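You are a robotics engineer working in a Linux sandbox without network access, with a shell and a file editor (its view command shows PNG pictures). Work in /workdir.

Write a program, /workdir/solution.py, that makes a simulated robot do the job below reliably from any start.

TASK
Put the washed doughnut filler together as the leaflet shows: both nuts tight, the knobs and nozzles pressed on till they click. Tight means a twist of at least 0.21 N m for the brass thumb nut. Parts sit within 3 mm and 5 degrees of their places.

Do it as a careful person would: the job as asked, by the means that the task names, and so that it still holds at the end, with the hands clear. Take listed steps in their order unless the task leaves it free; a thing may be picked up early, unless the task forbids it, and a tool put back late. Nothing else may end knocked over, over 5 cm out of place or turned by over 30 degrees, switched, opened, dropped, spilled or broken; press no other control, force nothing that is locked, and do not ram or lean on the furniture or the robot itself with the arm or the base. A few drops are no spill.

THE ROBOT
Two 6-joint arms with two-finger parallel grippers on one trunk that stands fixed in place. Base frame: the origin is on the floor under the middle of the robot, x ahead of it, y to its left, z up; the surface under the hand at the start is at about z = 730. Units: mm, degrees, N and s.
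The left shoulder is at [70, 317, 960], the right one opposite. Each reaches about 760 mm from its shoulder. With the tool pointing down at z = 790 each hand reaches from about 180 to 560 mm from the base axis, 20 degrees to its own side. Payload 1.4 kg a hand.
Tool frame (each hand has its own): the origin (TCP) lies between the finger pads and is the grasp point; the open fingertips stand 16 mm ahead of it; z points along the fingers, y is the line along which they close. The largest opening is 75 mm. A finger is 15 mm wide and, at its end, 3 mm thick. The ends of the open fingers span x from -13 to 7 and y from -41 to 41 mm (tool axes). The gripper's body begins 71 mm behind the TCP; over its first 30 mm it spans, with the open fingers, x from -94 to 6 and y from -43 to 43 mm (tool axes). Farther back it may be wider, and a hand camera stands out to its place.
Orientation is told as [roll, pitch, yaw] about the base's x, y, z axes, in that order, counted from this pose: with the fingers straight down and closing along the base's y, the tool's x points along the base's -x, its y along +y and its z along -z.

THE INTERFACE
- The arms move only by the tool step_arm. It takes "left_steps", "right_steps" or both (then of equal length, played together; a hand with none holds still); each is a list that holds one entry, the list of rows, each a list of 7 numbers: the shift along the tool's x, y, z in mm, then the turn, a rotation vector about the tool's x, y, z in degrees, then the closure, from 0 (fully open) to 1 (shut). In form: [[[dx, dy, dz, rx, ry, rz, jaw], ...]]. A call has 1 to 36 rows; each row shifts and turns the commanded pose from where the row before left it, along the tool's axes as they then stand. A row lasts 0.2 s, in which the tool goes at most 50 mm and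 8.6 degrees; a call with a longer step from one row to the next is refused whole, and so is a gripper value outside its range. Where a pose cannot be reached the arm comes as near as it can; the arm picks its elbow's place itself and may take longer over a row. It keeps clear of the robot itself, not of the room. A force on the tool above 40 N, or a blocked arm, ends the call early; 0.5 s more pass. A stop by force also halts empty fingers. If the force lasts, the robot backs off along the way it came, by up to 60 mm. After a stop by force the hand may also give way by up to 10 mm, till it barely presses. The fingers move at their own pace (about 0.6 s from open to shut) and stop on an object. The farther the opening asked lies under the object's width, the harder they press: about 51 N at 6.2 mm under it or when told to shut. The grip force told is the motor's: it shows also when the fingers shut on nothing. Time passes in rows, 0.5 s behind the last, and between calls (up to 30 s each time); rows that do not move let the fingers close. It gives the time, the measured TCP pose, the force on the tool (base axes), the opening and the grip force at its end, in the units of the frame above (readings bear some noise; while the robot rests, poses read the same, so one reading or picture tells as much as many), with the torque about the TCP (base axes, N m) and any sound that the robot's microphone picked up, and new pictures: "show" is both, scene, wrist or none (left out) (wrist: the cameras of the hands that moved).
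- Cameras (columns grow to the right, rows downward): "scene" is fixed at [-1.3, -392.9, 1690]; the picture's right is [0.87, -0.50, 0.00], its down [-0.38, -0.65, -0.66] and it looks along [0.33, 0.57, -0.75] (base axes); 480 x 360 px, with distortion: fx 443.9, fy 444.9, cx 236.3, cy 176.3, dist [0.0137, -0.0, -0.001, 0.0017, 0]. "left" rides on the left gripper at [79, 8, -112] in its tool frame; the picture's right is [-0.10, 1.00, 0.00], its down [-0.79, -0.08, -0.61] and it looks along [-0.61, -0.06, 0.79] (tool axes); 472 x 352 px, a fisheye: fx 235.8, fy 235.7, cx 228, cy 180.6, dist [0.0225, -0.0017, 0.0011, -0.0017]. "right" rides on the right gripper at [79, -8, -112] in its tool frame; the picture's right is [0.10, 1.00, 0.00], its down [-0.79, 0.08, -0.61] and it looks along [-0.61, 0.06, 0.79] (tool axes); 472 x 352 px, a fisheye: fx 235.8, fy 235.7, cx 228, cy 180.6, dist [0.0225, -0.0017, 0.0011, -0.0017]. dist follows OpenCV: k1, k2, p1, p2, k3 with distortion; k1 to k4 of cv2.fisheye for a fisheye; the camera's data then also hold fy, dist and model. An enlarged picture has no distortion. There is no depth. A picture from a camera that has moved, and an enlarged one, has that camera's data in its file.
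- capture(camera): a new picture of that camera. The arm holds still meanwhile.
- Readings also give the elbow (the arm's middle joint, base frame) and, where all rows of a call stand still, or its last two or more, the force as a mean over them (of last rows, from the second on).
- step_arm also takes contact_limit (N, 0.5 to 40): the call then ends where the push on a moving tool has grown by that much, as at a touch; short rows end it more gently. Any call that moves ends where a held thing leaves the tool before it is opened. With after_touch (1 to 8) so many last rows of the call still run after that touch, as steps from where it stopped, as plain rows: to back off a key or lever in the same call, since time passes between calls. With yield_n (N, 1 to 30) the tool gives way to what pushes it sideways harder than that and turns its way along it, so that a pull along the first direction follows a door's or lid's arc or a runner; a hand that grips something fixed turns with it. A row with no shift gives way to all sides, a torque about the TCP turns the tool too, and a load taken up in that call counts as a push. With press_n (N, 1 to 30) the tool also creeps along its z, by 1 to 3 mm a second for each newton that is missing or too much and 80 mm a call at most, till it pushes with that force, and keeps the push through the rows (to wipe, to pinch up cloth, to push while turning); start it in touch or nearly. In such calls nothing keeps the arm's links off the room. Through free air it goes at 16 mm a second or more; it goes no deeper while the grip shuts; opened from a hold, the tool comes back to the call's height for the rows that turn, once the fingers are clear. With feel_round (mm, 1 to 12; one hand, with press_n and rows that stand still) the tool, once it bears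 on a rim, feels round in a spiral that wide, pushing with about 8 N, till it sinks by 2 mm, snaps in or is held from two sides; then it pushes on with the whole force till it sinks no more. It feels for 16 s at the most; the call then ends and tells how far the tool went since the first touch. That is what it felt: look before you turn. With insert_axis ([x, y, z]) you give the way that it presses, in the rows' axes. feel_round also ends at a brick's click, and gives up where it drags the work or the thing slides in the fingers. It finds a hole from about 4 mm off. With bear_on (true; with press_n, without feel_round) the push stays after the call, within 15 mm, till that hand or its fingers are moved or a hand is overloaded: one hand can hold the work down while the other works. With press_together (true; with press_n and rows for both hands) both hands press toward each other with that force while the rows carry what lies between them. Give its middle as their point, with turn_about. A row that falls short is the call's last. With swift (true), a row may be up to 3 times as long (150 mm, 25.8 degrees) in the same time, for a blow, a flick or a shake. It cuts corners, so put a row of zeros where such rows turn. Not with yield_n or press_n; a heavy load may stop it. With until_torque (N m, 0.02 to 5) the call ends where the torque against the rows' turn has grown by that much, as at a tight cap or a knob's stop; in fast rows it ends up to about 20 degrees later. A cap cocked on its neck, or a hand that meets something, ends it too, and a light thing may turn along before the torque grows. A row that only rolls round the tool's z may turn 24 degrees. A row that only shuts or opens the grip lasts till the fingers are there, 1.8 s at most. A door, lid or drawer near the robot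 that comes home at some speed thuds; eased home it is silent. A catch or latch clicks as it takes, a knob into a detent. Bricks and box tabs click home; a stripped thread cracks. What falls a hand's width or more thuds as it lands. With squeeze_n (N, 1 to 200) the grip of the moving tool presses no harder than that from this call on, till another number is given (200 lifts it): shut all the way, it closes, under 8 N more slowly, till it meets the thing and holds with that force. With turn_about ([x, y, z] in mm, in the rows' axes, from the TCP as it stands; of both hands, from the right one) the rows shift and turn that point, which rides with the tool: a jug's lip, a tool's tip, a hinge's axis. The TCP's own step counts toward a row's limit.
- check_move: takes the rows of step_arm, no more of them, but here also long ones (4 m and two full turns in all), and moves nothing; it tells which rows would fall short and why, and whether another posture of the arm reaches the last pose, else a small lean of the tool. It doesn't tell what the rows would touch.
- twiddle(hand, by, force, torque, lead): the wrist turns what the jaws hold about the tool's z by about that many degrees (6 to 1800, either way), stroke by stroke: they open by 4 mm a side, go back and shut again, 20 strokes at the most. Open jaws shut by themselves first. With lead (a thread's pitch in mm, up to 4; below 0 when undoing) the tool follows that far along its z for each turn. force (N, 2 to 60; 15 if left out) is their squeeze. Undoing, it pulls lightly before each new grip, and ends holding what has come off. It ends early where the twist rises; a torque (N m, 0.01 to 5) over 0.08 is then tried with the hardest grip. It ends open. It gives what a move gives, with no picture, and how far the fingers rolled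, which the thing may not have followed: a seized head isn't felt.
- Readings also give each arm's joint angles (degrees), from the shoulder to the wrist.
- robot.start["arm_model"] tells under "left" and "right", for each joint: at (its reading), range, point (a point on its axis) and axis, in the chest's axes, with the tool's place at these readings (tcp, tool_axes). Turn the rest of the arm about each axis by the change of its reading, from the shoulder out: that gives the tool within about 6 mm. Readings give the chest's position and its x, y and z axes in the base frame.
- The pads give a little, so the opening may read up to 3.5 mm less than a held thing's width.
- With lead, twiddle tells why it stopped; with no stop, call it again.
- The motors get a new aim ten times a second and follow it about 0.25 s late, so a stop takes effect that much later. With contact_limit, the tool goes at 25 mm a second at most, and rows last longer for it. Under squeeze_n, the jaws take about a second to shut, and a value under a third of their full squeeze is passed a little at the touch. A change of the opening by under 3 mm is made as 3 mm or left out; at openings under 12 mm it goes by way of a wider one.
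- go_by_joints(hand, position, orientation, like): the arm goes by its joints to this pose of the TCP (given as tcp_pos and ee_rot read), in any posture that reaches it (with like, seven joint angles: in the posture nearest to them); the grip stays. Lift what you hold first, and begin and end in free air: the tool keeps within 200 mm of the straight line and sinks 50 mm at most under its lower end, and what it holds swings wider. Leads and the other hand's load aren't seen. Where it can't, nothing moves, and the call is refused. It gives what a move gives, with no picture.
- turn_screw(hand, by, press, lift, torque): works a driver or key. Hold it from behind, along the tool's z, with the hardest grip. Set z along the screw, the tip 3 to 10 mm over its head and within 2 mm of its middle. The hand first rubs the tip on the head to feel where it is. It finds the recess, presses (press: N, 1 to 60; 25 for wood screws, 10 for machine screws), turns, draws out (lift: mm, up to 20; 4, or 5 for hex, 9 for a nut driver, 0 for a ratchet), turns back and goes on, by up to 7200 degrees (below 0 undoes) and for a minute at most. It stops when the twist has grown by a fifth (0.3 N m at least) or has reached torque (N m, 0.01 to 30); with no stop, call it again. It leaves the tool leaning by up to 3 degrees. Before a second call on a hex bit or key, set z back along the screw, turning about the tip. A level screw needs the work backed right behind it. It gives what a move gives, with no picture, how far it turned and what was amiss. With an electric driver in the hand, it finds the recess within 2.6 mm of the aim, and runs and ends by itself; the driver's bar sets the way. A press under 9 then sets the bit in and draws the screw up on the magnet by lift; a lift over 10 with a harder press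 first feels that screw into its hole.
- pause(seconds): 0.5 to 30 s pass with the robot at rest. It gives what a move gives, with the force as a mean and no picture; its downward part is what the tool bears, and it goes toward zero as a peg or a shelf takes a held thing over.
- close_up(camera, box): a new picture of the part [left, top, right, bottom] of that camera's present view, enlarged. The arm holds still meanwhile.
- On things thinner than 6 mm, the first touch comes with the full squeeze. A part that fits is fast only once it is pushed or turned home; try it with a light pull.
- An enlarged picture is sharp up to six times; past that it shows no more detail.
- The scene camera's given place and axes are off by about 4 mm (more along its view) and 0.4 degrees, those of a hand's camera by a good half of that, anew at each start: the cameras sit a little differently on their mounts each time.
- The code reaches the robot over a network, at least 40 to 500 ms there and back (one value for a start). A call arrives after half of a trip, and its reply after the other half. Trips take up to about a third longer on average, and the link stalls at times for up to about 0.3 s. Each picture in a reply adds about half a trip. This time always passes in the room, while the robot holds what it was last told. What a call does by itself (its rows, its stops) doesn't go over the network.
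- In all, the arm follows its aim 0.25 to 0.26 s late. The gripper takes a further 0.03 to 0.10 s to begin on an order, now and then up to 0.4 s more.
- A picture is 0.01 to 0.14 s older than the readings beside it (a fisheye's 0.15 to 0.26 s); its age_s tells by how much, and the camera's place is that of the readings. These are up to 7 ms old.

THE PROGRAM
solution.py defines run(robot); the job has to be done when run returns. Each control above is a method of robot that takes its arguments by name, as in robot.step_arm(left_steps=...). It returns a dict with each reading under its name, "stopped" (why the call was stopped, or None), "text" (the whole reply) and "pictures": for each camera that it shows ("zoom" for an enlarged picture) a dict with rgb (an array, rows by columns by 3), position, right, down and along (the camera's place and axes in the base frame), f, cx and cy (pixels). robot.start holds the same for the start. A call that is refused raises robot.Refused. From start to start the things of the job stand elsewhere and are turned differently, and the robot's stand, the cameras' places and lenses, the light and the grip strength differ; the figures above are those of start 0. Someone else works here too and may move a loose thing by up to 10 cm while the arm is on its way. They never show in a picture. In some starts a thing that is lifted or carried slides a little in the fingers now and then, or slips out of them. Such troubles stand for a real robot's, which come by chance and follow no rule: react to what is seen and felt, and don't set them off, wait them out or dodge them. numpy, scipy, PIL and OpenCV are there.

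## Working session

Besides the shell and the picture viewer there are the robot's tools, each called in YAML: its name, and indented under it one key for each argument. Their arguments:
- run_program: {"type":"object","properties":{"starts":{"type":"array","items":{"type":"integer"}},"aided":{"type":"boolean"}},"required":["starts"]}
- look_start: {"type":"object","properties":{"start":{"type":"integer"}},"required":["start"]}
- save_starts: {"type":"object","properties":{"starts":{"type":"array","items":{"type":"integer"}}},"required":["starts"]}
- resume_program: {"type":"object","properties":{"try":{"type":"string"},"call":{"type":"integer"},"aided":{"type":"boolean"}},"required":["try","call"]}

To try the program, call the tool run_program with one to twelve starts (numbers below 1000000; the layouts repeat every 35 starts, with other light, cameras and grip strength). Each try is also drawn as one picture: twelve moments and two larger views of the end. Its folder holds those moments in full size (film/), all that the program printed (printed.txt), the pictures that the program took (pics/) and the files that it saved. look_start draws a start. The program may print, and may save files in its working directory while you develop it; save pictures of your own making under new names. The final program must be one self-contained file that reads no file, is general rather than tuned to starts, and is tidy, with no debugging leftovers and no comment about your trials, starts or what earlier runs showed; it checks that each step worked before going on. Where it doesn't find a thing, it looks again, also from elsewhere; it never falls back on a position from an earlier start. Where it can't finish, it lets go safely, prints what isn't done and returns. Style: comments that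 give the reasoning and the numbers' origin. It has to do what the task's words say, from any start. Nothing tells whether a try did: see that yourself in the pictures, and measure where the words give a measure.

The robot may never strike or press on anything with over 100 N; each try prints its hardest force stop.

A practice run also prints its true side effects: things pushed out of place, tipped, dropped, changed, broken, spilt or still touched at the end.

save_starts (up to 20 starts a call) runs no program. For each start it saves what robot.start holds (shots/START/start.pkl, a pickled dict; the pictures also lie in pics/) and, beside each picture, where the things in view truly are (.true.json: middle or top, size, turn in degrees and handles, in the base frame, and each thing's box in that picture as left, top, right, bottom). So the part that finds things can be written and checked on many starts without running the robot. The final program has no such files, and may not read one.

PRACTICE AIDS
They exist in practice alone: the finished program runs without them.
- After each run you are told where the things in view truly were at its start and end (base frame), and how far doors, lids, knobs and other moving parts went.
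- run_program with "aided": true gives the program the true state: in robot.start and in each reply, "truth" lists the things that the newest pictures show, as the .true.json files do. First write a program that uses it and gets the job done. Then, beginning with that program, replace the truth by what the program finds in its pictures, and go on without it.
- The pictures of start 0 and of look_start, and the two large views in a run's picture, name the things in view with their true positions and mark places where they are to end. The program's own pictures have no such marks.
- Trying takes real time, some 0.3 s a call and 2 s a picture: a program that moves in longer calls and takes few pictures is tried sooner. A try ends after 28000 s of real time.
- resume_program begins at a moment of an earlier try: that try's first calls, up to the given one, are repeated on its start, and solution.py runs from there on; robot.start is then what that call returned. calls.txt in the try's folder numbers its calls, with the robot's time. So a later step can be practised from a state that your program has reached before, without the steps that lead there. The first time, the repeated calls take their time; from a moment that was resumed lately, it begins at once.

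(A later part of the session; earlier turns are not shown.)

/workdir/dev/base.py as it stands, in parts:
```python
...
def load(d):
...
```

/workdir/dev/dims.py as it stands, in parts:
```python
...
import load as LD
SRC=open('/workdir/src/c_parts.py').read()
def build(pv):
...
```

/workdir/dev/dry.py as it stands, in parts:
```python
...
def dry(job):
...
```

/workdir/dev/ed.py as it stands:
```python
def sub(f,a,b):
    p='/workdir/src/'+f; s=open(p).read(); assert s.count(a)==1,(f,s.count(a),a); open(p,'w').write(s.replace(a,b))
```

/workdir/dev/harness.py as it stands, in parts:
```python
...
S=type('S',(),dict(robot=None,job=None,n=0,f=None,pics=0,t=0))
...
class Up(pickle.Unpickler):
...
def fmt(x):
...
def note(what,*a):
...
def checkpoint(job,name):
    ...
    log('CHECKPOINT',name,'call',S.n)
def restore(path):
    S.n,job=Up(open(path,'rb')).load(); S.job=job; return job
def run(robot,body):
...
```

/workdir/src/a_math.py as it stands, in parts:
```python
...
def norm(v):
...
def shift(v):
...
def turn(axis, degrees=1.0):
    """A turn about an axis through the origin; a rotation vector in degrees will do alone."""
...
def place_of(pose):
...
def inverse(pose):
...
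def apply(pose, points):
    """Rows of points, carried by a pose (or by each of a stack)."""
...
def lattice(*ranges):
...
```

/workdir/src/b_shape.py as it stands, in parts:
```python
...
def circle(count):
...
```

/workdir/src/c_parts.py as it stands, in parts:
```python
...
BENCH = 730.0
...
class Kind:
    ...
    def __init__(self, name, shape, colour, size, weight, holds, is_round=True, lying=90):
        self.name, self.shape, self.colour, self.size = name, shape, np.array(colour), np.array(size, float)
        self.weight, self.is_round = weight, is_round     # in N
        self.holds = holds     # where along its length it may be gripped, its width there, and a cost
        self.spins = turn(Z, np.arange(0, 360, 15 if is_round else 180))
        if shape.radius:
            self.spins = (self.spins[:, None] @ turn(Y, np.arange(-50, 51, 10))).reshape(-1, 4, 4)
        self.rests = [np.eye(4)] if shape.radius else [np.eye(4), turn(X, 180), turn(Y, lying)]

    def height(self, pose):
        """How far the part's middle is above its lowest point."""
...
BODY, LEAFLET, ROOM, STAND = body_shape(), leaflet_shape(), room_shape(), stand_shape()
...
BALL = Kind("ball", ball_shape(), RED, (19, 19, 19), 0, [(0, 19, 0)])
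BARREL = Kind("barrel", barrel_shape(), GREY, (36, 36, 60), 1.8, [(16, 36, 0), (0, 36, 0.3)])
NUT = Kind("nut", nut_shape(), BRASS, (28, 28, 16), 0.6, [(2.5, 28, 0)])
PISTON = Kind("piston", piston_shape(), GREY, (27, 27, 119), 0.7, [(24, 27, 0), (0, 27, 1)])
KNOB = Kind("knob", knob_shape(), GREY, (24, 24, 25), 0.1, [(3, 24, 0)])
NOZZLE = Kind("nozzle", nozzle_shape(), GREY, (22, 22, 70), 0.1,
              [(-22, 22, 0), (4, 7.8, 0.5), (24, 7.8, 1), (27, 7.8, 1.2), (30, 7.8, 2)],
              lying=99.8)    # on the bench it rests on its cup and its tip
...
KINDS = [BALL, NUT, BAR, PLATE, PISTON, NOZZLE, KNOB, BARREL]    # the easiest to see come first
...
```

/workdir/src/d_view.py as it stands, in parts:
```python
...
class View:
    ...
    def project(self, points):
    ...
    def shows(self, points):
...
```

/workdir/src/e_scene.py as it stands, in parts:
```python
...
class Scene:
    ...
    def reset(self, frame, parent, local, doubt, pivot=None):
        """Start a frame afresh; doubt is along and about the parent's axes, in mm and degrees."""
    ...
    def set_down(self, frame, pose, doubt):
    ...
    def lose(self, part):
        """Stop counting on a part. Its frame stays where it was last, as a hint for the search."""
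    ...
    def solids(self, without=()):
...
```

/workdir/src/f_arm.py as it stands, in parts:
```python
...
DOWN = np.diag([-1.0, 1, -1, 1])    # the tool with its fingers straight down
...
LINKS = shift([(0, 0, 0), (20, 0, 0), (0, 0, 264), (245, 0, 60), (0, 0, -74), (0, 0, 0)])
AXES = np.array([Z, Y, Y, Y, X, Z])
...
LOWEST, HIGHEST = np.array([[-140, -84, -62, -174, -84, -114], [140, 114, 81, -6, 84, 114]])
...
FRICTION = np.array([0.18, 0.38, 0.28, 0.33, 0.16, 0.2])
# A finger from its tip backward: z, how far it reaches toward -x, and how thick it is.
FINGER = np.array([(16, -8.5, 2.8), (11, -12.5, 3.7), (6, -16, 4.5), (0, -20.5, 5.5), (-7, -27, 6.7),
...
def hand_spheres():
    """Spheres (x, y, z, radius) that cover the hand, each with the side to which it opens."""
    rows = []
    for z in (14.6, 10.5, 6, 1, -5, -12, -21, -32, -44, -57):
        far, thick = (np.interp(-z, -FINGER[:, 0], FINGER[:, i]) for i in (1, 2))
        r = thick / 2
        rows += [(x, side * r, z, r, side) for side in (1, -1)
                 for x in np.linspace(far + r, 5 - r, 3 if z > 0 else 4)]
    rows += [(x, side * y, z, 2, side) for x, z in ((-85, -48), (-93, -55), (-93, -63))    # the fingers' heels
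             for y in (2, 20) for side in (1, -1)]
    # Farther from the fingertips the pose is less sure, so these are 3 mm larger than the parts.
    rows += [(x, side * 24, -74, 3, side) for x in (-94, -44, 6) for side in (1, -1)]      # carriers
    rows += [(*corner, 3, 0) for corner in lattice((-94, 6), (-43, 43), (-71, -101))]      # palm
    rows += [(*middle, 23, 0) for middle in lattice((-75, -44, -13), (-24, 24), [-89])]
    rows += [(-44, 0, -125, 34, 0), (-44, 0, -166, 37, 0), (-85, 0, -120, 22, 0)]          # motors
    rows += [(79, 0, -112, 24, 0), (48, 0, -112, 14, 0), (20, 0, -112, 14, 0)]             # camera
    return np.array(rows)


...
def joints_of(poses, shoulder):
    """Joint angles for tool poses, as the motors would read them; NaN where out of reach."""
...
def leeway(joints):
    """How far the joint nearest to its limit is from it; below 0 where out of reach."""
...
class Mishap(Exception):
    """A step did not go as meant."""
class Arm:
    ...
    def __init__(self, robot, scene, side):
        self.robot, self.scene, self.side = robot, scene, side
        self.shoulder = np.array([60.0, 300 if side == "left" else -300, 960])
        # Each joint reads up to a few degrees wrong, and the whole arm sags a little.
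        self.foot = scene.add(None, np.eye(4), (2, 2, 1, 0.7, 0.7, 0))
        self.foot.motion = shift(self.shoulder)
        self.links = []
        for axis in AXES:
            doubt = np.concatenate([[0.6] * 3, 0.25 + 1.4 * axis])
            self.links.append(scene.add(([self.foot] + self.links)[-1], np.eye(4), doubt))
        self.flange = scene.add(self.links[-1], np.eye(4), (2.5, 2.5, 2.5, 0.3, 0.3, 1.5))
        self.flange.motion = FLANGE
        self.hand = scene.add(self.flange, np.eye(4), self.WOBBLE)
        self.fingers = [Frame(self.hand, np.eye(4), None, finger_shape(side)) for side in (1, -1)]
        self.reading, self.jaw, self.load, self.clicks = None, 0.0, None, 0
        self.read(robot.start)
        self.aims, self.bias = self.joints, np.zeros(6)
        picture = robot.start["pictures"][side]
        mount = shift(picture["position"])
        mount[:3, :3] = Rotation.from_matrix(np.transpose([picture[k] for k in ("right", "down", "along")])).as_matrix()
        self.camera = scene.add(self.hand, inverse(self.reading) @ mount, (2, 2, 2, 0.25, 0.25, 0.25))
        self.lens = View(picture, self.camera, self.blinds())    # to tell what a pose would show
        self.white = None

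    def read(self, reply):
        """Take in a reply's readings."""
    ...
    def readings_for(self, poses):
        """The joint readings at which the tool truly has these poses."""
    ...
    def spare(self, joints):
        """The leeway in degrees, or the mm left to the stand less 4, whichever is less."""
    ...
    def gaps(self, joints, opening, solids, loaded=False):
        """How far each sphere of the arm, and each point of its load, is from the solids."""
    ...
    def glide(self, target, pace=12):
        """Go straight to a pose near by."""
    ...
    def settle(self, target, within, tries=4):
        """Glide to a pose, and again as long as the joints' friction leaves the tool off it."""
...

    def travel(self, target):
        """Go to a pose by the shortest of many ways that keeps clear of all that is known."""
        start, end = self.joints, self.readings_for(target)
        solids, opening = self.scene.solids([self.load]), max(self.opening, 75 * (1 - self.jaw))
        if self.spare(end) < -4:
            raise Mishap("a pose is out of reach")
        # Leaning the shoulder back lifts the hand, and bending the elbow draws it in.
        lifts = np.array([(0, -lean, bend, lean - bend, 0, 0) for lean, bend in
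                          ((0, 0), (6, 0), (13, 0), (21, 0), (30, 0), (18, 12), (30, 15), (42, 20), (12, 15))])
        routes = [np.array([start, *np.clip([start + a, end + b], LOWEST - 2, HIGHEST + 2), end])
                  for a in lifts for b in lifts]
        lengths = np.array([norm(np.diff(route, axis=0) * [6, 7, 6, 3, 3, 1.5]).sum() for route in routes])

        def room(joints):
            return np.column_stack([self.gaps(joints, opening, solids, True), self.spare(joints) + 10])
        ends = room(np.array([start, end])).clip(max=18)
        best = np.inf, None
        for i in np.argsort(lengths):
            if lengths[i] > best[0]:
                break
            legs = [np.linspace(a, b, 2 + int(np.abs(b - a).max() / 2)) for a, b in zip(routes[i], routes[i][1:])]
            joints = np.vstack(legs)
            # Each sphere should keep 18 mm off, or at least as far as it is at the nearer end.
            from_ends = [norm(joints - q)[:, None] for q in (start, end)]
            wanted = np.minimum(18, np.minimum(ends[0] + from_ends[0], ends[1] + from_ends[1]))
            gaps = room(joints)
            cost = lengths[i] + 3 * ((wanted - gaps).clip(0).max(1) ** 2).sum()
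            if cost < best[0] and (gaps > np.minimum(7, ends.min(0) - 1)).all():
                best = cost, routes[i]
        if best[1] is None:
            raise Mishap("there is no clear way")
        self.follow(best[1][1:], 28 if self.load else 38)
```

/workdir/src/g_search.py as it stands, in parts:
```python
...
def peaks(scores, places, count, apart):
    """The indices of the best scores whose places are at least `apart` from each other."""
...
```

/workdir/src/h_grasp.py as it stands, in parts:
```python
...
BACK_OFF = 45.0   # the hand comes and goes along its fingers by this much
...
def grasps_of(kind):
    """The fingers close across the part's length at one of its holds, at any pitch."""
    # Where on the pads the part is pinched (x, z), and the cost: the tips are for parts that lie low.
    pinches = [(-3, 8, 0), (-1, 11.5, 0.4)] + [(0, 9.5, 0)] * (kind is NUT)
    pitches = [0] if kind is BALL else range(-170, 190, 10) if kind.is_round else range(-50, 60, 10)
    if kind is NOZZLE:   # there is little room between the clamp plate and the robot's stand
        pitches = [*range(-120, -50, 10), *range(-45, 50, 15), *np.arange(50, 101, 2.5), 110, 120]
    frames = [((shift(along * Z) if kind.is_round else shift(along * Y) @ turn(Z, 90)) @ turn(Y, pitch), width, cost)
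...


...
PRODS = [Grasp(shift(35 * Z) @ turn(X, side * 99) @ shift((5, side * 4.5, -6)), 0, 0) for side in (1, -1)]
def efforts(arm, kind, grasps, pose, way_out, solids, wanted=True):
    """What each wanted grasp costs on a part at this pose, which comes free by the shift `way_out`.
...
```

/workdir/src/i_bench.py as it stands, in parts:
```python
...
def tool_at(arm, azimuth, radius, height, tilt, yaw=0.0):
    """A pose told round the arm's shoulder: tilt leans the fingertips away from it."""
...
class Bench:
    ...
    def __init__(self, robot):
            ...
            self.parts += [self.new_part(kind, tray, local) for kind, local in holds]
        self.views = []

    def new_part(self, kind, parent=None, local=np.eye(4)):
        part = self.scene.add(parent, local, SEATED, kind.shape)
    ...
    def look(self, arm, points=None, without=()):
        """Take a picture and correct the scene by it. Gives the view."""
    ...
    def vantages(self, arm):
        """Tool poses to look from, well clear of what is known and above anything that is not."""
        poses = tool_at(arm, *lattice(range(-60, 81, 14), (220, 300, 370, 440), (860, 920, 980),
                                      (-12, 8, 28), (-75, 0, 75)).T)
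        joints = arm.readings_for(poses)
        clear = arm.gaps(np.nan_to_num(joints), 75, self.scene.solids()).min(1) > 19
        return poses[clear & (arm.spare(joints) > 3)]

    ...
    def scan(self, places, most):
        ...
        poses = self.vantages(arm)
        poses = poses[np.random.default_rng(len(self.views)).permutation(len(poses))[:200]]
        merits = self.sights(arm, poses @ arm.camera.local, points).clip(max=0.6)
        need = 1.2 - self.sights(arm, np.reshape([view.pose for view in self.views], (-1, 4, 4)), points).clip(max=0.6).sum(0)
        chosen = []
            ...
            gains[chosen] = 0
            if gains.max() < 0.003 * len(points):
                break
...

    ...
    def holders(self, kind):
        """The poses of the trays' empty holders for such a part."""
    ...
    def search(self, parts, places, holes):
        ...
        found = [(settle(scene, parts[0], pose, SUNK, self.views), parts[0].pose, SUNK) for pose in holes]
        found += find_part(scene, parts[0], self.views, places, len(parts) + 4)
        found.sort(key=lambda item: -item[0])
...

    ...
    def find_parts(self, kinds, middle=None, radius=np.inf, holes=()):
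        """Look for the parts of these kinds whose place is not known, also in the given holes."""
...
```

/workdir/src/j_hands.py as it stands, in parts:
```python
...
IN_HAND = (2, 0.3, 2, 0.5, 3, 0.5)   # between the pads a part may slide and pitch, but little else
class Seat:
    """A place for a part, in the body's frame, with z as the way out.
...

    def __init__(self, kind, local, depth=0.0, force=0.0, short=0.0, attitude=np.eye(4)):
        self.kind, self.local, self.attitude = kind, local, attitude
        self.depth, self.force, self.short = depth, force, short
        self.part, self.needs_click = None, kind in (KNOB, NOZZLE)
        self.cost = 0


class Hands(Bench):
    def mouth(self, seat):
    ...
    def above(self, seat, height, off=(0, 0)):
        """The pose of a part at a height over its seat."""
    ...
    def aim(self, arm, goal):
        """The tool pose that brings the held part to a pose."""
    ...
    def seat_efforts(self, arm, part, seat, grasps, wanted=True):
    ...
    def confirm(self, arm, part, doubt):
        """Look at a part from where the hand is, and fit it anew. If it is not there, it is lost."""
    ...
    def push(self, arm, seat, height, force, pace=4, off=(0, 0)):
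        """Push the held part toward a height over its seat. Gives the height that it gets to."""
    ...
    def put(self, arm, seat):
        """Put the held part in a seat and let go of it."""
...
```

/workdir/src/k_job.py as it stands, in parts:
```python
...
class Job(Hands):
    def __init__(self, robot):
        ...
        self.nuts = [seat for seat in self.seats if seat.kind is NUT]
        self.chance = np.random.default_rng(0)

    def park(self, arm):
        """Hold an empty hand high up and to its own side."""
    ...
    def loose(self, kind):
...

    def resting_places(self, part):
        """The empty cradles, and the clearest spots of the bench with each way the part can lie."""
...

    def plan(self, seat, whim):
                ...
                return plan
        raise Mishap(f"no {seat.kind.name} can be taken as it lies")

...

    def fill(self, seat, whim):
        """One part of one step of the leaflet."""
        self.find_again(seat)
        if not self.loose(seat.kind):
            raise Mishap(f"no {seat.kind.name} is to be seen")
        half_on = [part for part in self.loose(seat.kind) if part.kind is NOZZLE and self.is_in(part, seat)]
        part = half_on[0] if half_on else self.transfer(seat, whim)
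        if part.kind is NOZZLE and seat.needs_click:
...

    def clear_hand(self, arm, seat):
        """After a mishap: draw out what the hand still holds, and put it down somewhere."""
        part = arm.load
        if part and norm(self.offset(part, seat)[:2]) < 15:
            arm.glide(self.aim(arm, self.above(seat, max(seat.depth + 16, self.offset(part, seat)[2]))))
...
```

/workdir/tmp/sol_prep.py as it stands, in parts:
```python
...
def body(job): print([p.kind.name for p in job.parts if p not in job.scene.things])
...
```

```bash
cd /workdir && python - <<'E'
import sys; sys.path.insert(0,'dev')
from ed import sub
sub('f_arm.py','''                          ((0, 0), (6, 0), (13, 0), (21, 0), (30, 0), (18, 12), (30, 15), (42, 20), (12, 15))])''',
'''                          ((0, 0), (6, 0), (13, 0), (21, 0), (30, 0), (18, 12), (30, 15), (42, 20), (12, 15),
                           (-6, -15), (-10, -35))])''')
sub('i_bench.py','''(220, 300, 370, 440), (860, 920, 980),
                                      (-12, 8, 28), (-75, 0, 75)).T)''','''range(230, 600, 70), (860, 920, 980),
                                      (-12, 8, 28), (-85, 0, 85)).T)''')
sub('i_bench.py','''        return poses[clear & (arm.spare(joints) > 3)]''','''        return poses[clear & (arm.spare(joints) > 5) & (joints[:, 2] < 58)]    # bent more, it nears the trunk''')
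sub('i_bench.py','''        poses = poses[np.random.default_rng(len(self.views)).permutation(len(poses))[:200]]
''','''        poses = self.chance.permutation(poses)[:300]
''')
sub('i_bench.py','''            if gains.max() < 0.003 * len(points):''','''            if gains.max() < 0.5:''')
sub('i_bench.py','''        self.views = []

    def new_part''','''        self.views, self.chance = [], np.random.default_rng(0)

    def new_part''')
sub('k_job.py','''        self.chance = np.random.default_rng(0)
''','')
sub('i_bench.py','len(parts) + 4)','20)')
E
(python dev/dry.py '036_start[0-9]' &  python dev/dry.py '036_start1?' ; wait) | sed 's/can be taken a//g'
```

```text
036_start5 x414 bal:2 2 2 bar:8>!!there is no clear way[119. 383.  30.] 6!!there is no clear way[  7. 389.  30.] 7!!there is no clear way[-126.  131.  263.] pla:0 nut:0(23,4) 1(21,4) pis:3 3 3 bar:3 kno:0 0 0 noz:2 7>2 7>2 42s
036_start6 x424 bal:2 2 !!no ball [-51.  72.   9.] bar:0 11>3 12>2 pla:0 nut:0(20,4) !!none pis:3 3 3 bar:8 kno:0 0 0 noz:2 2 2 27s
036_start7 x423 bal:2 2 3 bar:10>2 !!none !!none pla:0 nut:1(20,4) !!no nut s[152.  19.   8.] pis:3 3 3 bar:4 kno:0 0 0 noz:2 4 4 17s
036_start8 x353 bal:2 2 6 bar:0 0 10>2 pla:0 nut:0(26,4) !!no nut s[  66. -116.   15.] pis:3 3 3 bar:6 kno:0 0 0 noz:5 11>!!there is no clear way[-126. -258.   20.] 5 30s
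036_start10 x372 bal:2 2 2 bar:0 1!!there is no clear way[109. 169.  31.] 1 pla:0 nut:0(26,4) 1(25,4) pis:3 3 3 bar:3 kno:0 0 0 noz:6 10>6!!there is no clear way[-139. -233.   21.] 9>4 35s
036_start11 x428 bal:2 2 3 bar:0 0 !!no barrel can be taken[181. -41.  28.] pla:0 nut:2(21,4) !!no nut s[178. -65.   8.] pis:3 3 3 bar:4 kno:0 0 0 noz:2 7>2 7>2 34s
036_start12 x416 bal:2 2 3 bar:0 10>2 10>2 pla:0 nut:1!!there is no clear way[-62.  57.   8.] 1(22,4) pis:3 3 3 bar:7 kno:0 0 0 noz:2 2 2 32s
036_start13 x417 bal:2 2 !!no ball [153. 226.  10.] bar:1 1 11>3 pla:0 nut:0(23,4) 3(22,4) pis:3 3 3 bar:3 kno:0 0 0 noz:5 9>3 10>3!!there is no clear way[-130.  420.   44.] 41s
036_start16 x424 bal:2 2 2 bar:0 1 11>2 pla:0 nut:3!!there is no clear way[196. -26.   8.] !!none pis:3 3 3 bar:3 kno:0 0 0 noz:2 2 2 20s
```

```bash
cd /workdir && cat > tmp/t7.py <<'E'
import sys; sys.path.insert(0,'/workdir/dev')
import harness as H
from harness import *
C=[]
for s in (5,6,7,8,10,11,12,13,16):
    job=restore('/workdir/runs/036_start%d/ck_prepared.pkl'%s)
    for i,v in enumerate(job.views):
        v.pose=v.camera.pose; B=job.body.pose
        e=place_of(inverse(B)@v.pose)
        pts=apply(B,lattice((30,119),(-80,80),(30,135)))
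        if v.shows(pts).sum()>=6: C.append((e,s,i,v,B))
def best(t): return min(C,key=lambda c:norm(c[0]-t))
ims=[]
for t in [(90,330,220),(90,-300,220),(-150,250,200),(-150,-250,200)]:
    e,s,i,v,B=best(np.array(t)); print(e,s,i)
    c=v.project(apply(B,np.array([[60,np.sign(t[1])*40,60.]])))[0]; sc=4; h=85
    M=np.float32([[sc,0,-(c[0]-h)*sc],[0,sc,-(c[1]-h*.8)*sc]])
    im=cv2.warpAffine(v.image,M,(2*h*sc,int(1.6*h*sc)),flags=cv2.INTER_CUBIC); im=cv2.convertScaleAbs(im,alpha=1.4)
    for fr,half,rnd in BODY.solids[1:5]:
        for ax in range(3):
            for a in (-1,1):
                for b in (-1,1):
                    p=np.zeros((15,3)); p[:,ax]=np.linspace(-1,1,15); p[:,(ax+1)%3]=a; p[:,(ax+2)%3]=b
                    for u in v.project(apply(B@fr,p*half)): cv2.circle(im,tuple(int(x) for x in M@[*u,1]),1,(0,255,0),-1)
    ims.append(im[...,::-1])
cv2.imwrite('tmp/s.png',np.vstack([np.hstack(ims[:2]),np.hstack(ims[2:])]))
E
python tmp/t7.py
```

```text
[-33.48 169.67 287.21] 5 9
[ -45.15 -231.98  333.3 ] 10 6
[-144.16  144.25  222.7 ] 6 15
[ -45.15 -231.98  333.3 ] 10 6
```

View /workdir/tmp/s.png

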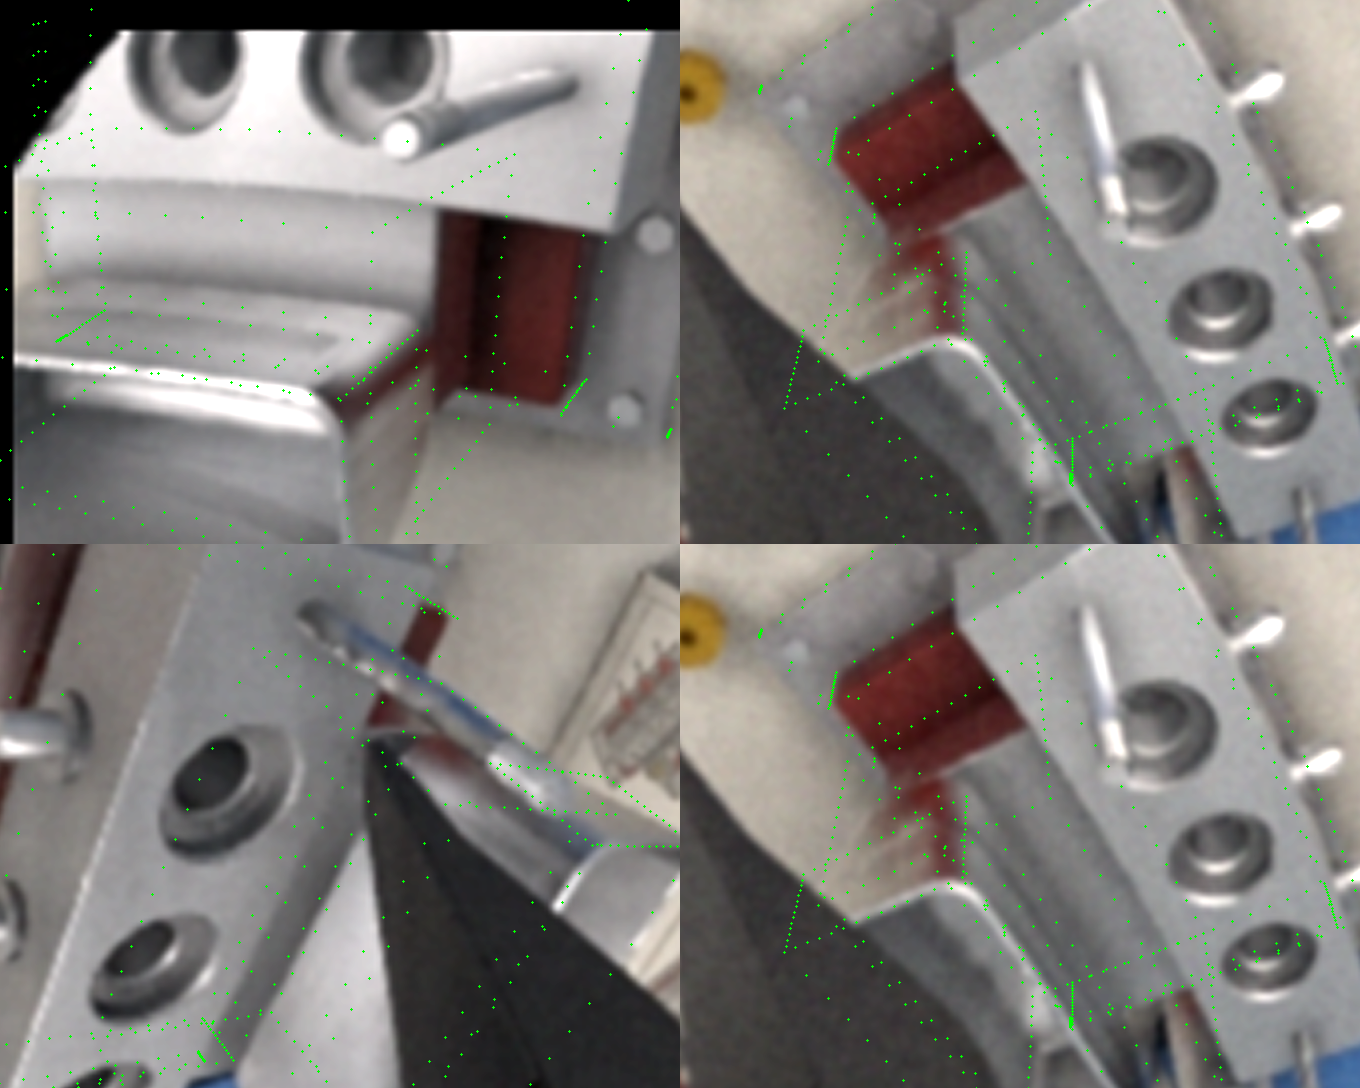

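```bash
cd /workdir && cat > tmp/t6.py <<'E'
import sys; sys.path.insert(0,'/workdir/dev')
from dry import *
tr=Arm.travel
def travel(self,t):
    try: tr(self,t)
    except Mishap as m:
        a,b=self.joints,self.readings_for(t); print(m,self.load and self.load.kind.name,a,b,fmt(self.hand.pose),fmt(t))
        j=np.linspace(a,b,9); g=self.gaps(j,self.opening,self.scene.solids([self.load]),True); print('   ',self.spare(j).round(),g.min(1).round(),g.argmin(1)); raise SystemExit
Arm.travel=travel
job=restore('/workdir/runs/036_start%s/ck_prepared.pkl'%sys.argv[1]); dry(job)
E
for s in 5 8 10; do python tmp/t6.py $s; done & for s in 12 13 16; do python tmp/t6.py $s; done; wait
```

```text
there is no clear way barrel [ 23.17  29.88  17.96 -49.42  11.45  66.77] [-44.91  37.07  23.43 -48.96  16.18 -39.95] (370.1,422.4,802.5|z -0.07,0.13,-0.99|x -0.07,-0.99,-0.12) (300.1,170.9,772.7|z 0.00,0.34,-0.94|x 0.00,0.94,0.34)
    [26. 26. 26. 26. 26. 26. 26. 26. 26.] [ -3. -14. -16.  -9.  -6. -11.  -4.  16.  14.] [161  15 119  79  52 106  99  56 118]
there is no clear way None [  1.61  20.14   6.11 -27.74 -20.38 -90.92] [-20.45  70.73 -48.58 -27.52  18.83 -99.38] (415.7,297.4,907.7|z -0.00,-0.34,-0.94|x -0.00,0.94,-0.34) (597.6,203.3,794.2|z 0.16,0.30,-0.94|x 0.47,0.81,0.34)
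    [22. 22. 21. 20. 19. 18. 17. 16. 13.] [ 20.  16.   5.  -9. -19. -19. -20.  -9.   5.] [105   5   2   5  11  28  52  70 102]
there is no clear way nozzle [-48.68  35.69  11.25 -48.93  -4.12  46.69] [ 45.35  49.92  -9.9  -46.44  -3.35 -76.44] (250.0,19.8,797.0|z -0.09,0.00,-1.00|x -1.00,0.01,0.09) (344.2,633.8,769.6|z 0.07,-0.04,-1.00|x -0.86,0.50,-0.08)
    [26. 26. 26. 26. 26. 26. 26. 26. 26.] [ 20.  -6. -23. -43. -32.   9.   3.  -2.  13.] [105 101 155  33  46 198 134 134 198]
there is no clear way barrel [ 24.4   36.2    4.05 -39.47  -1.32  64.43] [  8.26   7.98  30.47 -51.28 -16.27 -52.38] (421.5,414.2,823.3|z -0.02,-0.03,-1.00|x -0.01,-1.00,0.03) (368.1,334.0,873.3|z 0.24,-0.24,-0.94|x -0.66,0.66,-0.34)
    [26. 26. 26. 26. 26. 26. 26. 26. 26.] [  1. -15. -16. -13.  -7.  -3.  -4.   4.  10.] [117 117 116 115 115  35  43  43 115]
there is no clear way nozzle [ 69.68  42.6    7.66 -72.87 -44.38 -59.54] [ -19.89    4.32   67.43 -109.66   10.     19.04] (295.8,701.8,784.2|z 0.73,0.00,-0.68|x -0.68,-0.00,-0.73) (327.3,227.2,788.9|z 0.61,0.00,-0.79|x -0.79,-0.01,-0.61)
    [26. 26. 26. 26. 26. 26. 26. 21.  6.] [ 20.  16.  13.  13.  -3. -28. -22.  -8.  17.] [105 135 134 118 100  98 121   7 120]
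there is no clear way None [ -2.01  21.58   4.09 -25.82   8.12  93.29] [  9.5   74.26 -51.27 -29.55 -51.01 -80.35] (424.0,267.4,910.3|z -0.00,0.17,-0.98|x 0.01,-0.98,-0.17) (609.3,294.6,775.0|z 0.19,-0.74,-0.64|x -0.17,0.62,-0.77)
    [20. 20. 21. 21. 22. 22. 23. 18. 11.] [ 20.  20.  10.   3. -19. -23. -20. -15.   2.] [105 105   0   3  12  43  47  94  95]
```

```bash
cd /workdir && python - <<'E'
import sys; sys.path.insert(0,'dev')
from ed import sub
sub('f_arm.py','''    rows += [(79, 0, -112, 24, 0), (48, 0, -112, 14, 0), (20, 0, -112, 14, 0)]             # camera
''','''    rows += [(85, y, -123, 21, 0) for y in (-9, 9)] + [(x, 0, -112, 14, 0) for x in (20, 48)]    # camera
    rows += [(x, y, z, 4, 0) for x, z in ((88, -102), (101, -128), (69, -119)) for y in (-26, 26)]
''')
E
cat > tmp/t8.py <<'E'
import sys; sys.path.insert(0,'/workdir/dev')
from dry import *
rng=np.random.default_rng(0)
for run,kind,loc in [('035_start2',BALL,(137,83,9.5)),('035_start3',BALL,(189,316,9.5)),('036_start6',BALL,(-51,72,9.5)),('036_start6',NUT,(155,-30,8)),('036_start7',NUT,(152,19,8)),('036_start7',BARREL,(186,-59,30)),('036_start8',NUT,(66,-116,14.5)),('036_start11',NUT,(178,-65,8)),('036_start11',BARREL,(181,-41,30)),('036_start13',BALL,(153,226,9.5))]:
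    job=restore('/workdir/runs/%s/ck_prepared.pkl'%run); arm=job.left
    sol=job.scene.solids(job.parts); N=150000; w=kind.size[0]
    pose=job.body.pose@shift(loc); U=lambda a,b:rng.uniform(a,b,N)
    yaw,pitch,roll=U(0,360),U(-70,70),U(-25,25)*(rng.random(N)<.7); h=U(0,{BALL:0,NUT:6,BARREL:27}[kind]); px,pz=U(-5,2),U(8,13)
    T=pose@shift(h[:,None]*Z)@turn(Z,yaw)@turn(X,roll)@turn(Y,pitch)@DOWN@shift(np.stack([-px,0*px,-pz],1))
    i=np.flatnonzero(leeway(joints_of(T,arm.shoulder))>-4)[:12000]
    j=arm.readings_for(T[i]); g=arm.gaps(np.nan_to_num(j),w+8,sol).min(1); g[arm.spare(j)<0]=-99
    j2=arm.readings_for(T[i]@shift(-25*Z)); g2=arm.gaps(np.nan_to_num(j2),w+8,sol).min(1); g2[arm.spare(j2)<0]=-99
    g=np.minimum(g,g2); print(run,kind.name,loc,len(i),(g>.8).sum(),end=' ')
    for m in (np.ones(len(i),bool),roll[i]==0):
        k=np.argmax(np.where(m,g,-100)); q=i[k]; print('| g %.1f yaw %.0f pitch %.0f roll %.0f h %.0f p %.0f %.0f'%(g[k],yaw[q],pitch[q],roll[q],h[q],px[q],pz[q]),end=' ')
    print()
E
python tmp/t8.py
```

```text
035_start2 ball (137, 83, 9.5) 12000 0 | g -0.0 yaw 101 pitch 22 roll 5 h 0 p -4 13 | g -0.3 yaw 82 pitch 12 roll -0 h 0 p -3 12 
035_start3 ball (189, 316, 9.5) 6853 22 | g 5.0 yaw 24 pitch -45 roll -0 h 0 p 1 13 | g 5.0 yaw 24 pitch -45 roll -0 h 0 p 1 13 
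036_start6 ball (-51, 72, 9.5) 12000 30 | g 3.5 yaw 330 pitch -51 roll -0 h 0 p 1 13 | g 3.5 yaw 330 pitch -51 roll -0 h 0 p 1 13 
036_start6 nut (155, -30, 8) 12000 0 | g -8.4 yaw 88 pitch 13 roll 1 h 1 p 0 8 | g -8.6 yaw 86 pitch 12 roll 0 h 3 p 2 12 
036_start7 nut (152, 19, 8) 12000 0 | g -9.1 yaw 100 pitch 43 roll 8 h 4 p -2 13 | g -10.7 yaw 91 pitch 35 roll -0 h 4 p -2 9 
036_start7 barrel (186, -59, 30) 12000 262 | g 10.0 yaw 274 pitch -54 roll 2 h 17 p -1 11 | g 8.6 yaw 276 pitch -58 roll -0 h 20 p 2 12 
036_start8 nut (66, -116, 14.5) 12000 154 | g 7.1 yaw 280 pitch 12 roll -0 h 6 p 1 12 | g 7.1 yaw 280 pitch 12 roll -0 h 6 p 1 12 
036_start11 nut (178, -65, 8) 12000 63 | g 5.8 yaw 91 pitch 34 roll -3 h 5 p -4 12 | g 5.0 yaw 275 pitch -36 roll 0 h 6 p -4 11 
036_start11 barrel (181, -41, 30) 12000 114 | g 7.2 yaw 36 pitch -5 roll -17 h 23 p 1 12 | g 5.3 yaw 276 pitch -42 roll -0 h 6 p 2 11 
036_start13 ball (153, 226, 9.5) 12000 445 | g 5.6 yaw 7 pitch -27 roll 0 h 0 p 1 13 | g 5.6 yaw 7 pitch -27 roll 0 h 0 p 1 13 
```

```bash
cd /workdir && python - <<'E'
import sys; sys.path.insert(0,'dev')
from ed import sub
s=open('src/f_arm.py').read()
i=s.index('    def travel(self, target):')
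s=s[:i]+'''    def travel(self, target):
        """Go to a pose by way of two corners, which are bred at random till the way is short and clear."""
        ends = np.array([self.joints, self.readings_for(target)])
        solids, opening = self.scene.solids([self.load]), max(self.opening, 75 * (1 - self.jaw))
        if self.spare(ends[1]) < -4:
            raise Mishap("a pose is out of reach")

        def room(joints):
            return np.concatenate([self.gaps(joints, opening, solids, True), self.spare(joints)[..., None] + 10], -1)

        def judge(starts, stops, shares):
            """The costs of legs, and by how much they come too near to things."""
            joints = starts[..., None, :] + shares[:, None] * (stops - starts)[..., None, :]
            gaps, from_ends = room(joints), norm((joints[..., None, :] - ends) * LEVERS)[..., None]
            # All should keep 18 mm off and must keep 7, but near an end no more than it does there.
            lack = ((at_ends + 0.15 * from_ends).min(-2).clip(max=18) - gaps).clip(0)
            fault = ((at_ends + 0.02 * from_ends - 1).min(-2).clip(max=7) - gaps).clip(0).max(-1).sum(-1)
            return norm((stops - starts) * LEVERS) * (1 + (lack.max(-1) ** 2).mean(-1) / 4) + 300 * fault, fault

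        # Leaning the shoulder back lifts the hand, and bending the elbow draws it in.
        lifts = [(0, -lean, bend, lean - bend, 0, 0) for lean, bend in ((0, 0), (8, 0), (18, 0), (30, 8), (42, 20), (8, -15))]
        corners, at_ends = ends + list(itertools.product(lifts, lifts)), room(ends)
        near_end, between_corners = np.linspace(0.2, 1, 10) ** 2, np.linspace(0, 1, 8 + int(norm(np.diff(ends.T).T * LEVERS)[0] / 25))
        for generation in range(30):
            corners = corners.clip(LOWEST - 2, HIGHEST + 2)
            costs, faults = np.sum(judge(ends, corners, near_end), 2) + judge(corners[:, 0], corners[:, 1], between_corners)
            best = costs.argmin()
            length = norm(np.diff([ends[0], *corners[best], ends[1]], axis=0) * LEVERS).sum()
            if not faults[best] and costs[best] < (1.3 + 0.3 * generation) * length + 30:
                note("travel", generation, length, costs[best])
                return self.follow([*corners[best], ends[1]], (28 if self.load else 38) / (1 + (costs[best] > 2 * length + 30)))
            steps = np.geomspace(2, 150, 24)[:, None, None] * self.chance.normal(size=(24, 2, 6)) / LEVERS
            corners = np.concatenate([corners[[best]], corners[best] + steps * (self.chance.random((24, 2, 1)) < 0.7)])
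        raise Mishap("there is no clear way")
'''
open('src/f_arm.py','w').write(s)
sub('f_arm.py','''# A finger from its tip backward''','''LEVERS = np.array([6, 7, 6, 3, 3, 1.5])    # about how far the hand moves for a degree of each joint
# A finger from its tip backward''')
sub('f_arm.py','''        self.white = None
''','''        self.white, self.chance = None, np.random.default_rng(0)
''')
sub('i_bench.py','''75, self.scene.solids()).min(1) > 19''','''75, self.scene.solids([arm.load]), True).min(1) > 19''')
# grasps
sub('h_grasp.py','''    pinches = [(-3, 8, 0), (-1, 11.5, 0.4)] + [(0, 9.5, 0)] * (kind is NUT)
    pitches = [0] if kind is BALL else range(-170, 190, 10) if kind.is_round else range(-50, 60, 10)
''','''    pinches = [(-3, 8, 0), (-1, 11.5, 0.4)] + [(0, 9.5, 0)] * (kind is NUT) + [(1, 12.5, 3)] * (kind in (BALL, NUT))
    pitches = [0] if kind is BALL else range(-170, 190, 10) if kind.is_round else range(-50, 60, 10)
    if kind is NUT:
        pitches = [*pitches, *lattice((-45, -35, 35, 45), (0, 180)).sum(1)]
''')
sub('c_parts.py','np.arange(-50, 51, 10)','[-50, -45, -40, -35, -30, -20, -10, 0, 10, 20, 30, 35, 40, 45, 50]')
sub('c_parts.py','[(16, 36, 0), (0, 36, 0.3)])','[(16, 36, 0), (0, 36, 0.3), (-16, 36, 3)])')
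sub('c_parts.py','[(2.5, 28, 0)])','[(2.5, 28, 0), (5, 28, 3), (0, 28, 3)])')
sub('c_parts.py','''        self.spins = turn(Z''','''        # How far it is lifted straight up: out of a holder, or just off the bench.
        self.lift = (10 if name in ("ball", "barrel", "nut") else 25) * Z
        self.spins = turn(Z''')

s=open('src/k_job.py').read()
i=s.index('    def resting_places'); j=s.index('    def fill(')
s=s[:i]+'''    def resting_places(self, part, shunned=None):
        """The empty holders, and the clearest spots of the bench with each way the part can lie."""
        kind, to_body = part.kind, inverse(self.body.pose)
        solids = self.scene.solids([part]) + STAND.solids
        raised = [solid for solid in solids if place_of(solid[0])[2] > BENCH]
        rests = []    # pose, depth and cost
        if kind in (NOZZLE, PISTON) and not shunned:
            rests = [(pose, 14 * (kind is PISTON), 0) for pose in self.holders(kind)]
        places = apply(self.body.pose, lattice(range(-130, 260, 15), range(-420, 500, 15), [0]))
        if shunned:
            places = places[norm(places - place_of(shunned.pose)) > 190]
        room = gap(raised, places + 10 * Z, 150) - np.abs(norm((places - self.left.shoulder)[:, :2]) - 340) / 3
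        for i in peaks(room + 30, places, 4, 100):
            for rest in kind.rests[:3 if kind in (BARREL, NUT, KNOB, NOZZLE) else 1]:
                lies = kind.is_round and abs(rest[2, 2]) < 0.5    # and so it may roll
                for yaw in range(0, 360, 30) if lies else [0] if kind.is_round else range(0, 180, 30):
                    pose = shift(places[i] + kind.height(rest) * Z) @ turn(Z, yaw) @ rest
                    if gap(raised, apply(pose, kind.shape.hull)).min() > 12:
                        rests.append((pose, 0, 1 + 2 * lies))
        return [Seat(kind, shift(place_of(local)), depth, 3 * (depth > 0), 0, shift(-place_of(local)) @ local, cost)
                for local, depth, cost in ((to_body @ pose, depth, cost) for pose, depth, cost in rests)]

    def taking(self, arm, part, pose=None, without=(), limit=np.inf):
        """What it costs to take a part with each of its grasps that costs under a limit, and the tool poses."""
        grasps = grasps_of(part.kind)
        extra, solids = np.array([grasp.cost for grasp in grasps]), self.scene.solids([part, *without])
        costs, tools = efforts(arm, part.kind, grasps, part.pose if pose is None else pose, part.kind.lift, solids, extra < limit)
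        return costs + extra, tools

    def plan(self, parts, seat, whim, shunned=None):
        """The cheapest first move of one of these parts to the seat: (arm, part, grasp, tool, where to).

        Without a seat, the part is to be put down away from the shunned one. A whim adds chance
        to the costs, so that a step that went wrong is tried another way.
        """
        grasps, plans = grasps_of(parts[0].kind), [(np.inf,)]
        extra = np.array([grasp.cost for grasp in grasps])
        seating = self.seat_efforts(self.left, parts[0], seat, grasps)[0] if seat else 0
        # The usual ways are tried first: (arm, by way of a resting place, dearest grasp, good enough).
        for arm, staged, limit, enough in ((self.left, False, 3, 8), (self.left, True, 3, 14), (self.left, False, 99, 14),
                                           (self.left, True, 99, 20), (self.right, True, 99, np.inf)):
            for part in parts if seat or staged else []:
                taking, tools = self.taking(arm, part, limit=limit)
                taking += whim * (self.chance.random(len(grasps)) + self.chance.random())
                if seat and self.is_in(part, seat):    # it only needs pressing home
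                    taking -= 20
                    seating = self.seat_efforts(self.left, part, seat, grasps)[0]
                for place in self.resting_places(part, shunned) if staged and np.isfinite(taking).any() else [seat]:
                    first, then = taking + seating, 0
                    if place is not seat:
                        first = taking + self.seat_efforts(arm, part, place, grasps, np.isfinite(taking))[0]
                        wanted = np.isfinite(seating) & (extra < 3) & (first.min() + 2 + place.cost < min(plans)[0])
                        then = 2 + place.cost + (extra + self.seat_efforts(self.left, part, place, grasps, wanted)[0] + seating).min()
                    best = first.argmin()
                    plans.append((first[best] + then, len(plans), arm, part, grasps[best], tools[best], place))
            cost, *plan = min(plans)
            if cost < enough + 2 * whim:
                note("plan", plan[1].side, staged, cost, plan[2], plan[3].pose, self.above(plan[5], 0))
                return plan[1:]

    def find_again(self, parts, holes=()):
        """Look afresh for parts that have gone astray: near where they were last, then all over the bench."""
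        for part in parts:
            self.views = []
            for middle, radius in [(place_of(part.pose), 140)] * (part.parent is not None) + [(None, np.inf)]:
                if part not in self.scene.things:
                    self.find_parts([part.kind], middle, radius, holes)

    def take(self, arm, part, grasp, tool, seat=None):
        """Grip a part and lift it, unless it is in its seat already."""
        is_in = seat and self.is_in(part, seat)
        if arm is self.right:
            self.park(self.left)
        self.pick(arm, part, grasp, tool, SUNK if is_in else part.lie)
        if not is_in:
            arm.glide(shift(part.kind.lift) @ arm.hand.pose)

    def transfer(self, parts, seat, whim, shunned=None):
        """Bring one of these parts to a seat, or else aside, whatever has to be done first. Gives the part."""
        for _ in range(8):
            plan = self.plan(parts, seat, whim, shunned)
            if not plan:
                self.make_room(parts, whim, shunned)
                continue
            arm, part, grasp, tool, place = plan
            self.take(arm, part, grasp, tool, seat)
            self.put(arm, place)
            if place is not seat:
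                self.confirm(arm, part, LEVEL)
            if arm is self.right:
                self.park(arm)
            if place is seat or not seat:
                return part
        raise Mishap(f"no {parts[0].kind.name} comes to lie as needed")

    # ----- Parts that the hand cannot get at
    def make_room(self, parts, whim, shunned):
        """Put aside one loose part that is in the way of these. If none is, push one of them into the open."""
        options = []
        for part in parts:
            others = [other for kind in KINDS for other in self.loose(kind) if other not in (part, shunned)]
            others = sorted((other for other in others if norm(place_of(other.pose) - place_of(part.pose)) < 260),
                            key=lambda other: -norm(place_of(other.pose) - place_of(part.pose)))
            least = self.taking(self.left, part, without=others)[0].min()
            for other in others if np.isfinite(least) else []:   # leave as many as may stay
                rest = [one for one in others if one is not other]
                if self.taking(self.left, part, without=rest)[0].min() < least + 3:
                    others = rest
            if others and np.isfinite(least):
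                options.append((len(others), len(options), others[-1], part))
        note("room", [(option[0], option[2]) for option in options])
        if options:
            self.transfer([min(options)[2]], None, whim, min(options)[3])
        else:
            self.sweep(parts[self.chance.integers(len(parts))])

    def plan_push(self, part, poker, grasps):
        """The shortest push that brings a part into the open: its way, each grasp's cost, and the tool poses."""
        solids, middle = self.scene.solids([part, poker]), place_of(part.pose)
        raised = [solid for solid in solids if place_of(solid[0])[2] > BENCH]
        hull, plans = apply(part.pose, part.shape.hull), []
        for far in 30, 55, 80, 105, 130:
            for way in circle(24):
                track = np.linspace(0, far, far // 8)[:, None, None] * way
                # The piston stands 5 mm behind the part, with its foot 4 mm over the part's.
                start = middle - (((middle - hull) @ way).max() + 5 + poker.kind.size[0] / 2) * way
                start = shift(start + (4 + poker.kind.size[2] / 2 - part.kind.height(part.pose)) * Z)
                if ((gap(raised, hull + track) > gap(raised, hull, 3) - 1).all()
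                        and gap(raised, apply(start, poker.shape.hull) + track[:6]).min() > 3):
                    costs, tools = efforts(self.left, poker.kind, grasps, start, 40 * way, solids)
                    if np.isfinite(costs.min()):
                        then = self.taking(self.left, part, shift(far * way) @ part.pose, [poker], 3)[0].min()
                        plans.append((then + costs.min() + far / 25, len(plans), way, costs, tools))
            if plans and min(plans)[0] < 6 + far / 15:
                break
        if not plans or not np.isfinite(min(plans)[0]):
            raise Mishap(f"the {part.kind.name} lies where it cannot be got at")
        note("push", min(plans)[0], far, min(plans)[2])
        return min(plans)[2:]

    def sweep(self, part):
        """Push a part out of a nook, behind the hopper above all, with a piston as a longer finger."""
        arm, grasps = self.left, grasps_of(PISTON)
        options = [(*self.taking(arm, poker), poker) for poker in self.loose(PISTON) if poker is not part]
        if not options:
            raise Mishap(f"the {part.kind.name} lies where it cannot be got at")
        costs, tools, poker = min(options, key=lambda option: option[0].min())
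        costs += self.plan_push(part, poker, grasps)[1]
        if not np.isfinite(costs.min()):
            raise Mishap("no piston can be taken")
        self.take(arm, poker, grasps[costs.argmin()], tools[costs.argmin()])
        for _ in range(6):
            way, _, (tool,) = self.plan_push(part, poker, [poker.grasp])
            arm.travel(shift(25 * Z) @ tool)
            self.look(arm)
            arm.settle(tool, 1.5)
            # Round on round, the part would slip aside on a longer push. Going slowly lets no ball run on.
            arm.glide(shift(35 * way) @ tool, 2)
            arm.glide(shift(28 * way + 25 * Z) @ tool)
            self.scene.set_down(part, shift(30 * way) @ part.pose, LEVEL)
            self.scene.lose(part)
            self.find_again([part])
            if part not in self.scene.things or self.taking(arm, part, limit=3)[0].min() < 8:
                break
        self.clear_hand(arm)

    # ----- One step of the leaflet
'''+s[j:]
open('src/k_job.py','w').write(s)
sub('k_job.py','''        self.find_again(seat)
''','''        astray = [part for part in self.parts if part not in self.scene.things and (part.parent or part.kind is seat.kind)]
        self.find_again(astray, [self.above(seat, 0)] if seat.force else [])
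''')
sub('k_job.py','self.transfer(seat, whim)','self.transfer(self.loose(seat.kind), seat, whim)')
sub('k_job.py','''    def clear_hand(self, arm, seat):
        """After a mishap: draw out what the hand still holds, and put it down somewhere."""
        part = arm.load
        if part and norm(''','''    def clear_hand(self, arm, seat=None):
        """Put down what the hand holds, drawing it out first if it is partly in the seat."""
        part = arm.load
        if part and seat and norm(''')
sub('j_hands.py','short=0.0, attitude=np.eye(4)):','short=0.0, attitude=np.eye(4), cost=0):')
sub('j_hands.py','''        self.kind, self.local, self.attitude = kind, local, attitude
''','''        self.kind, self.local, self.attitude, self.cost = kind, local, attitude, cost
''')
sub('j_hands.py','''        self.cost = 0
''','')
E
cat > dev/dry.py <<'E'
"""Dry run of the geometry (plans and travels) from a checkpoint. dry.py RUNGLOB [ck] [-v]"""
import sys; sys.path.insert(0,'/workdir/dev')
import harness as H
from harness import *
V='-v' in sys.argv; OUT=[]; GEN=[]
def teleport(arm,j):
    arm.joints=arm.aims=np.array(j)
    for link,m in zip(arm.links,LINKS@turn(AXES,arm.joints)): link.motion=m
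def follow(self,corners,pace,**o): teleport(self,corners[-1])
def grip(self,opening,squeeze=200): self.jaw=1-opening/75; self.opening=opening
Arm.follow=follow; Arm.grip=grip; Arm.steer=lambda *a,**k:None; Arm.settle=lambda s,t,*a:s.glide(t)
def pick(self,arm,part,grasp,tool,doubt):
    arm.grip(grasp.opening); arm.travel(tool@shift(-BACK_OFF*Z)); arm.glide(tool); arm.grip(grasp.width)
    arm.load,part.grasp=part,grasp; self.scene.reset(part,arm.hand,inverse(grasp.pose),IN_HAND)
def down(self,arm,seat): arm.glide(self.aim(arm,self.above(seat,seat.short)))
def again(self,parts,holes=()):
    for p in parts:
        if p.parent: self.scene.things.append(p); self.left.travel(self.vantages(self.left)[0])
Job.pick=pick; Job.confirm=Job.look=Job.look_close=Job.enter=Job.click=lambda *a,**k:None; Job.slide=down; Job.push=lambda s,a,seat,*x:down(s,a,seat); Job.find_again=again
def nt(what,*a):
    if what=='plan': OUT.append('%.0f%s%s'%(a[2],'r' if a[0]=='right' else '','>' if a[1] else ''))
    if what=='room': OUT.append('[room %s]'%' '.join('%d%s'%(n,p.kind.name) for n,p in a[0]))
    if what=='push': OUT.append('[push %d]'%a[1])
    if what=='travel': GEN.append(a)
    if V and what!='inhand': print('   ',what,*[fmt(x) for x in a])
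H.note=nt
def dry(job):
    sc=job.scene; last=None; arm=job.left
    for seat in job.seats:
        if seat.part: continue
        OUT.append(' '+(seat.kind.name[:3]+':' if seat.kind is not last else '')); last=seat.kind
        try:
            if not job.loose(seat.kind): raise Mishap('none')
            part=job.transfer(job.loose(seat.kind),seat,0)
            if seat.kind is NOZZLE:
                inward=-job.mouth(seat)[:3,2]; costs,tools=efforts(arm,NOZZLE,PRODS,part.pose,-12*inward,sc.solids([part]))
                if not np.isfinite(costs.min()): raise Mishap('prod')
                arm.grip(0); arm.travel(shift(-12*inward)@tools[costs.argmin()]@shift(-25*Z))
        except Mishap as m:
            OUT.append('!!'+str(m)[:30]); part=job.left.load or (job.loose(seat.kind) or [None])[0]
            if part: OUT.append(str(np.round(place_of(inverse(job.body.pose)@part.pose))))
            job.left.load=job.right.load=None; teleport(job.left,joints_of(tool_at(job.left,25,260,1000,0),job.left.shoulder))
        if part: sc.set_down(part,job.above(seat,-7.8*(seat.kind is NUT)),SUNK); seat.part=part
    g=np.array(GEN); txt=''.join(OUT)+' | gen %.1f max %d len %.0f'%(g[:,0].mean(),g[:,0].max(),g[:,1].mean()); OUT.clear(); GEN.clear(); return txt
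if __name__=='__main__':
    a=[x for x in sys.argv[1:] if x!='-v']
    for d in sorted(glob.glob('/workdir/runs/'+a[0])):
        p=d+'/ck_%s.pkl'%(a[1] if len(a)>1 else 'prepared')
        if os.path.exists(p):
            t=time.time(); job=restore(p); print(os.path.basename(d),'x%.0f'%job.body.pose[0,3],dry(job),'%.0fs'%(time.time()-t),flush=True)
E
python - <<'E'
s=open('/workdir/dev/harness.py').read()
s=s.replace("S.n,job=Up(open(path,'rb')).load(); S.job=job; return job","S.n,job=Up(open(path,'rb')).load(); S.job=job; upgrade(job); return job")
s=s.replace("def restore(path):","def upgrade(job):\n    for a in job.left,job.right:\n        if not hasattr(a,'chance'): a.chance=np.random.default_rng(0)\ndef restore(path):")
open('/workdir/dev/harness.py','w').write(s)
E
(python dev/dry.py '035*' & python dev/dry.py '036_start[67]'; wait) 2>&1 | tail -20
```

```text
036_start6 x424  bal:2 2 5 bar:0 10>3 11>2 pla:0 nut:0 !!none pis:3 3 3 bar:8 kno:0 0 0 noz:2 2 2 | gen 0.2 max 3 len 591 29s
035_start2 x406  bal:2 2 [room ]!!the ball lies where it cannot [137.  83.  10.] bar:0 1 9>2 pla:0 nut:0 3 pis:3 3 3 bar:3 kno:0 0 0 noz:2 6>2 6>3 | gen 0.2 max 2 len 511 40s
036_start7 x423  bal:2 2 3 bar:9>2 !!none !!none pla:0 nut:1 [room ][push 80][push 80][push 55][push 30][room 1piston]3>2 pis:3 3 3 bar:4 kno:0 0 0 noz:2 4 4 | gen 0.3 max 2 len 538 37s
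035_start3 x478  bal:2 2 [room 2piston]4>[room 1piston]4>6 bar:0 1 1 pla:0 nut:9>2 10r>3 pis:3 3 4 bar:6 kno:0 0 0 noz:2 2 3 | gen 0.1 max 2 len 522 32s
```

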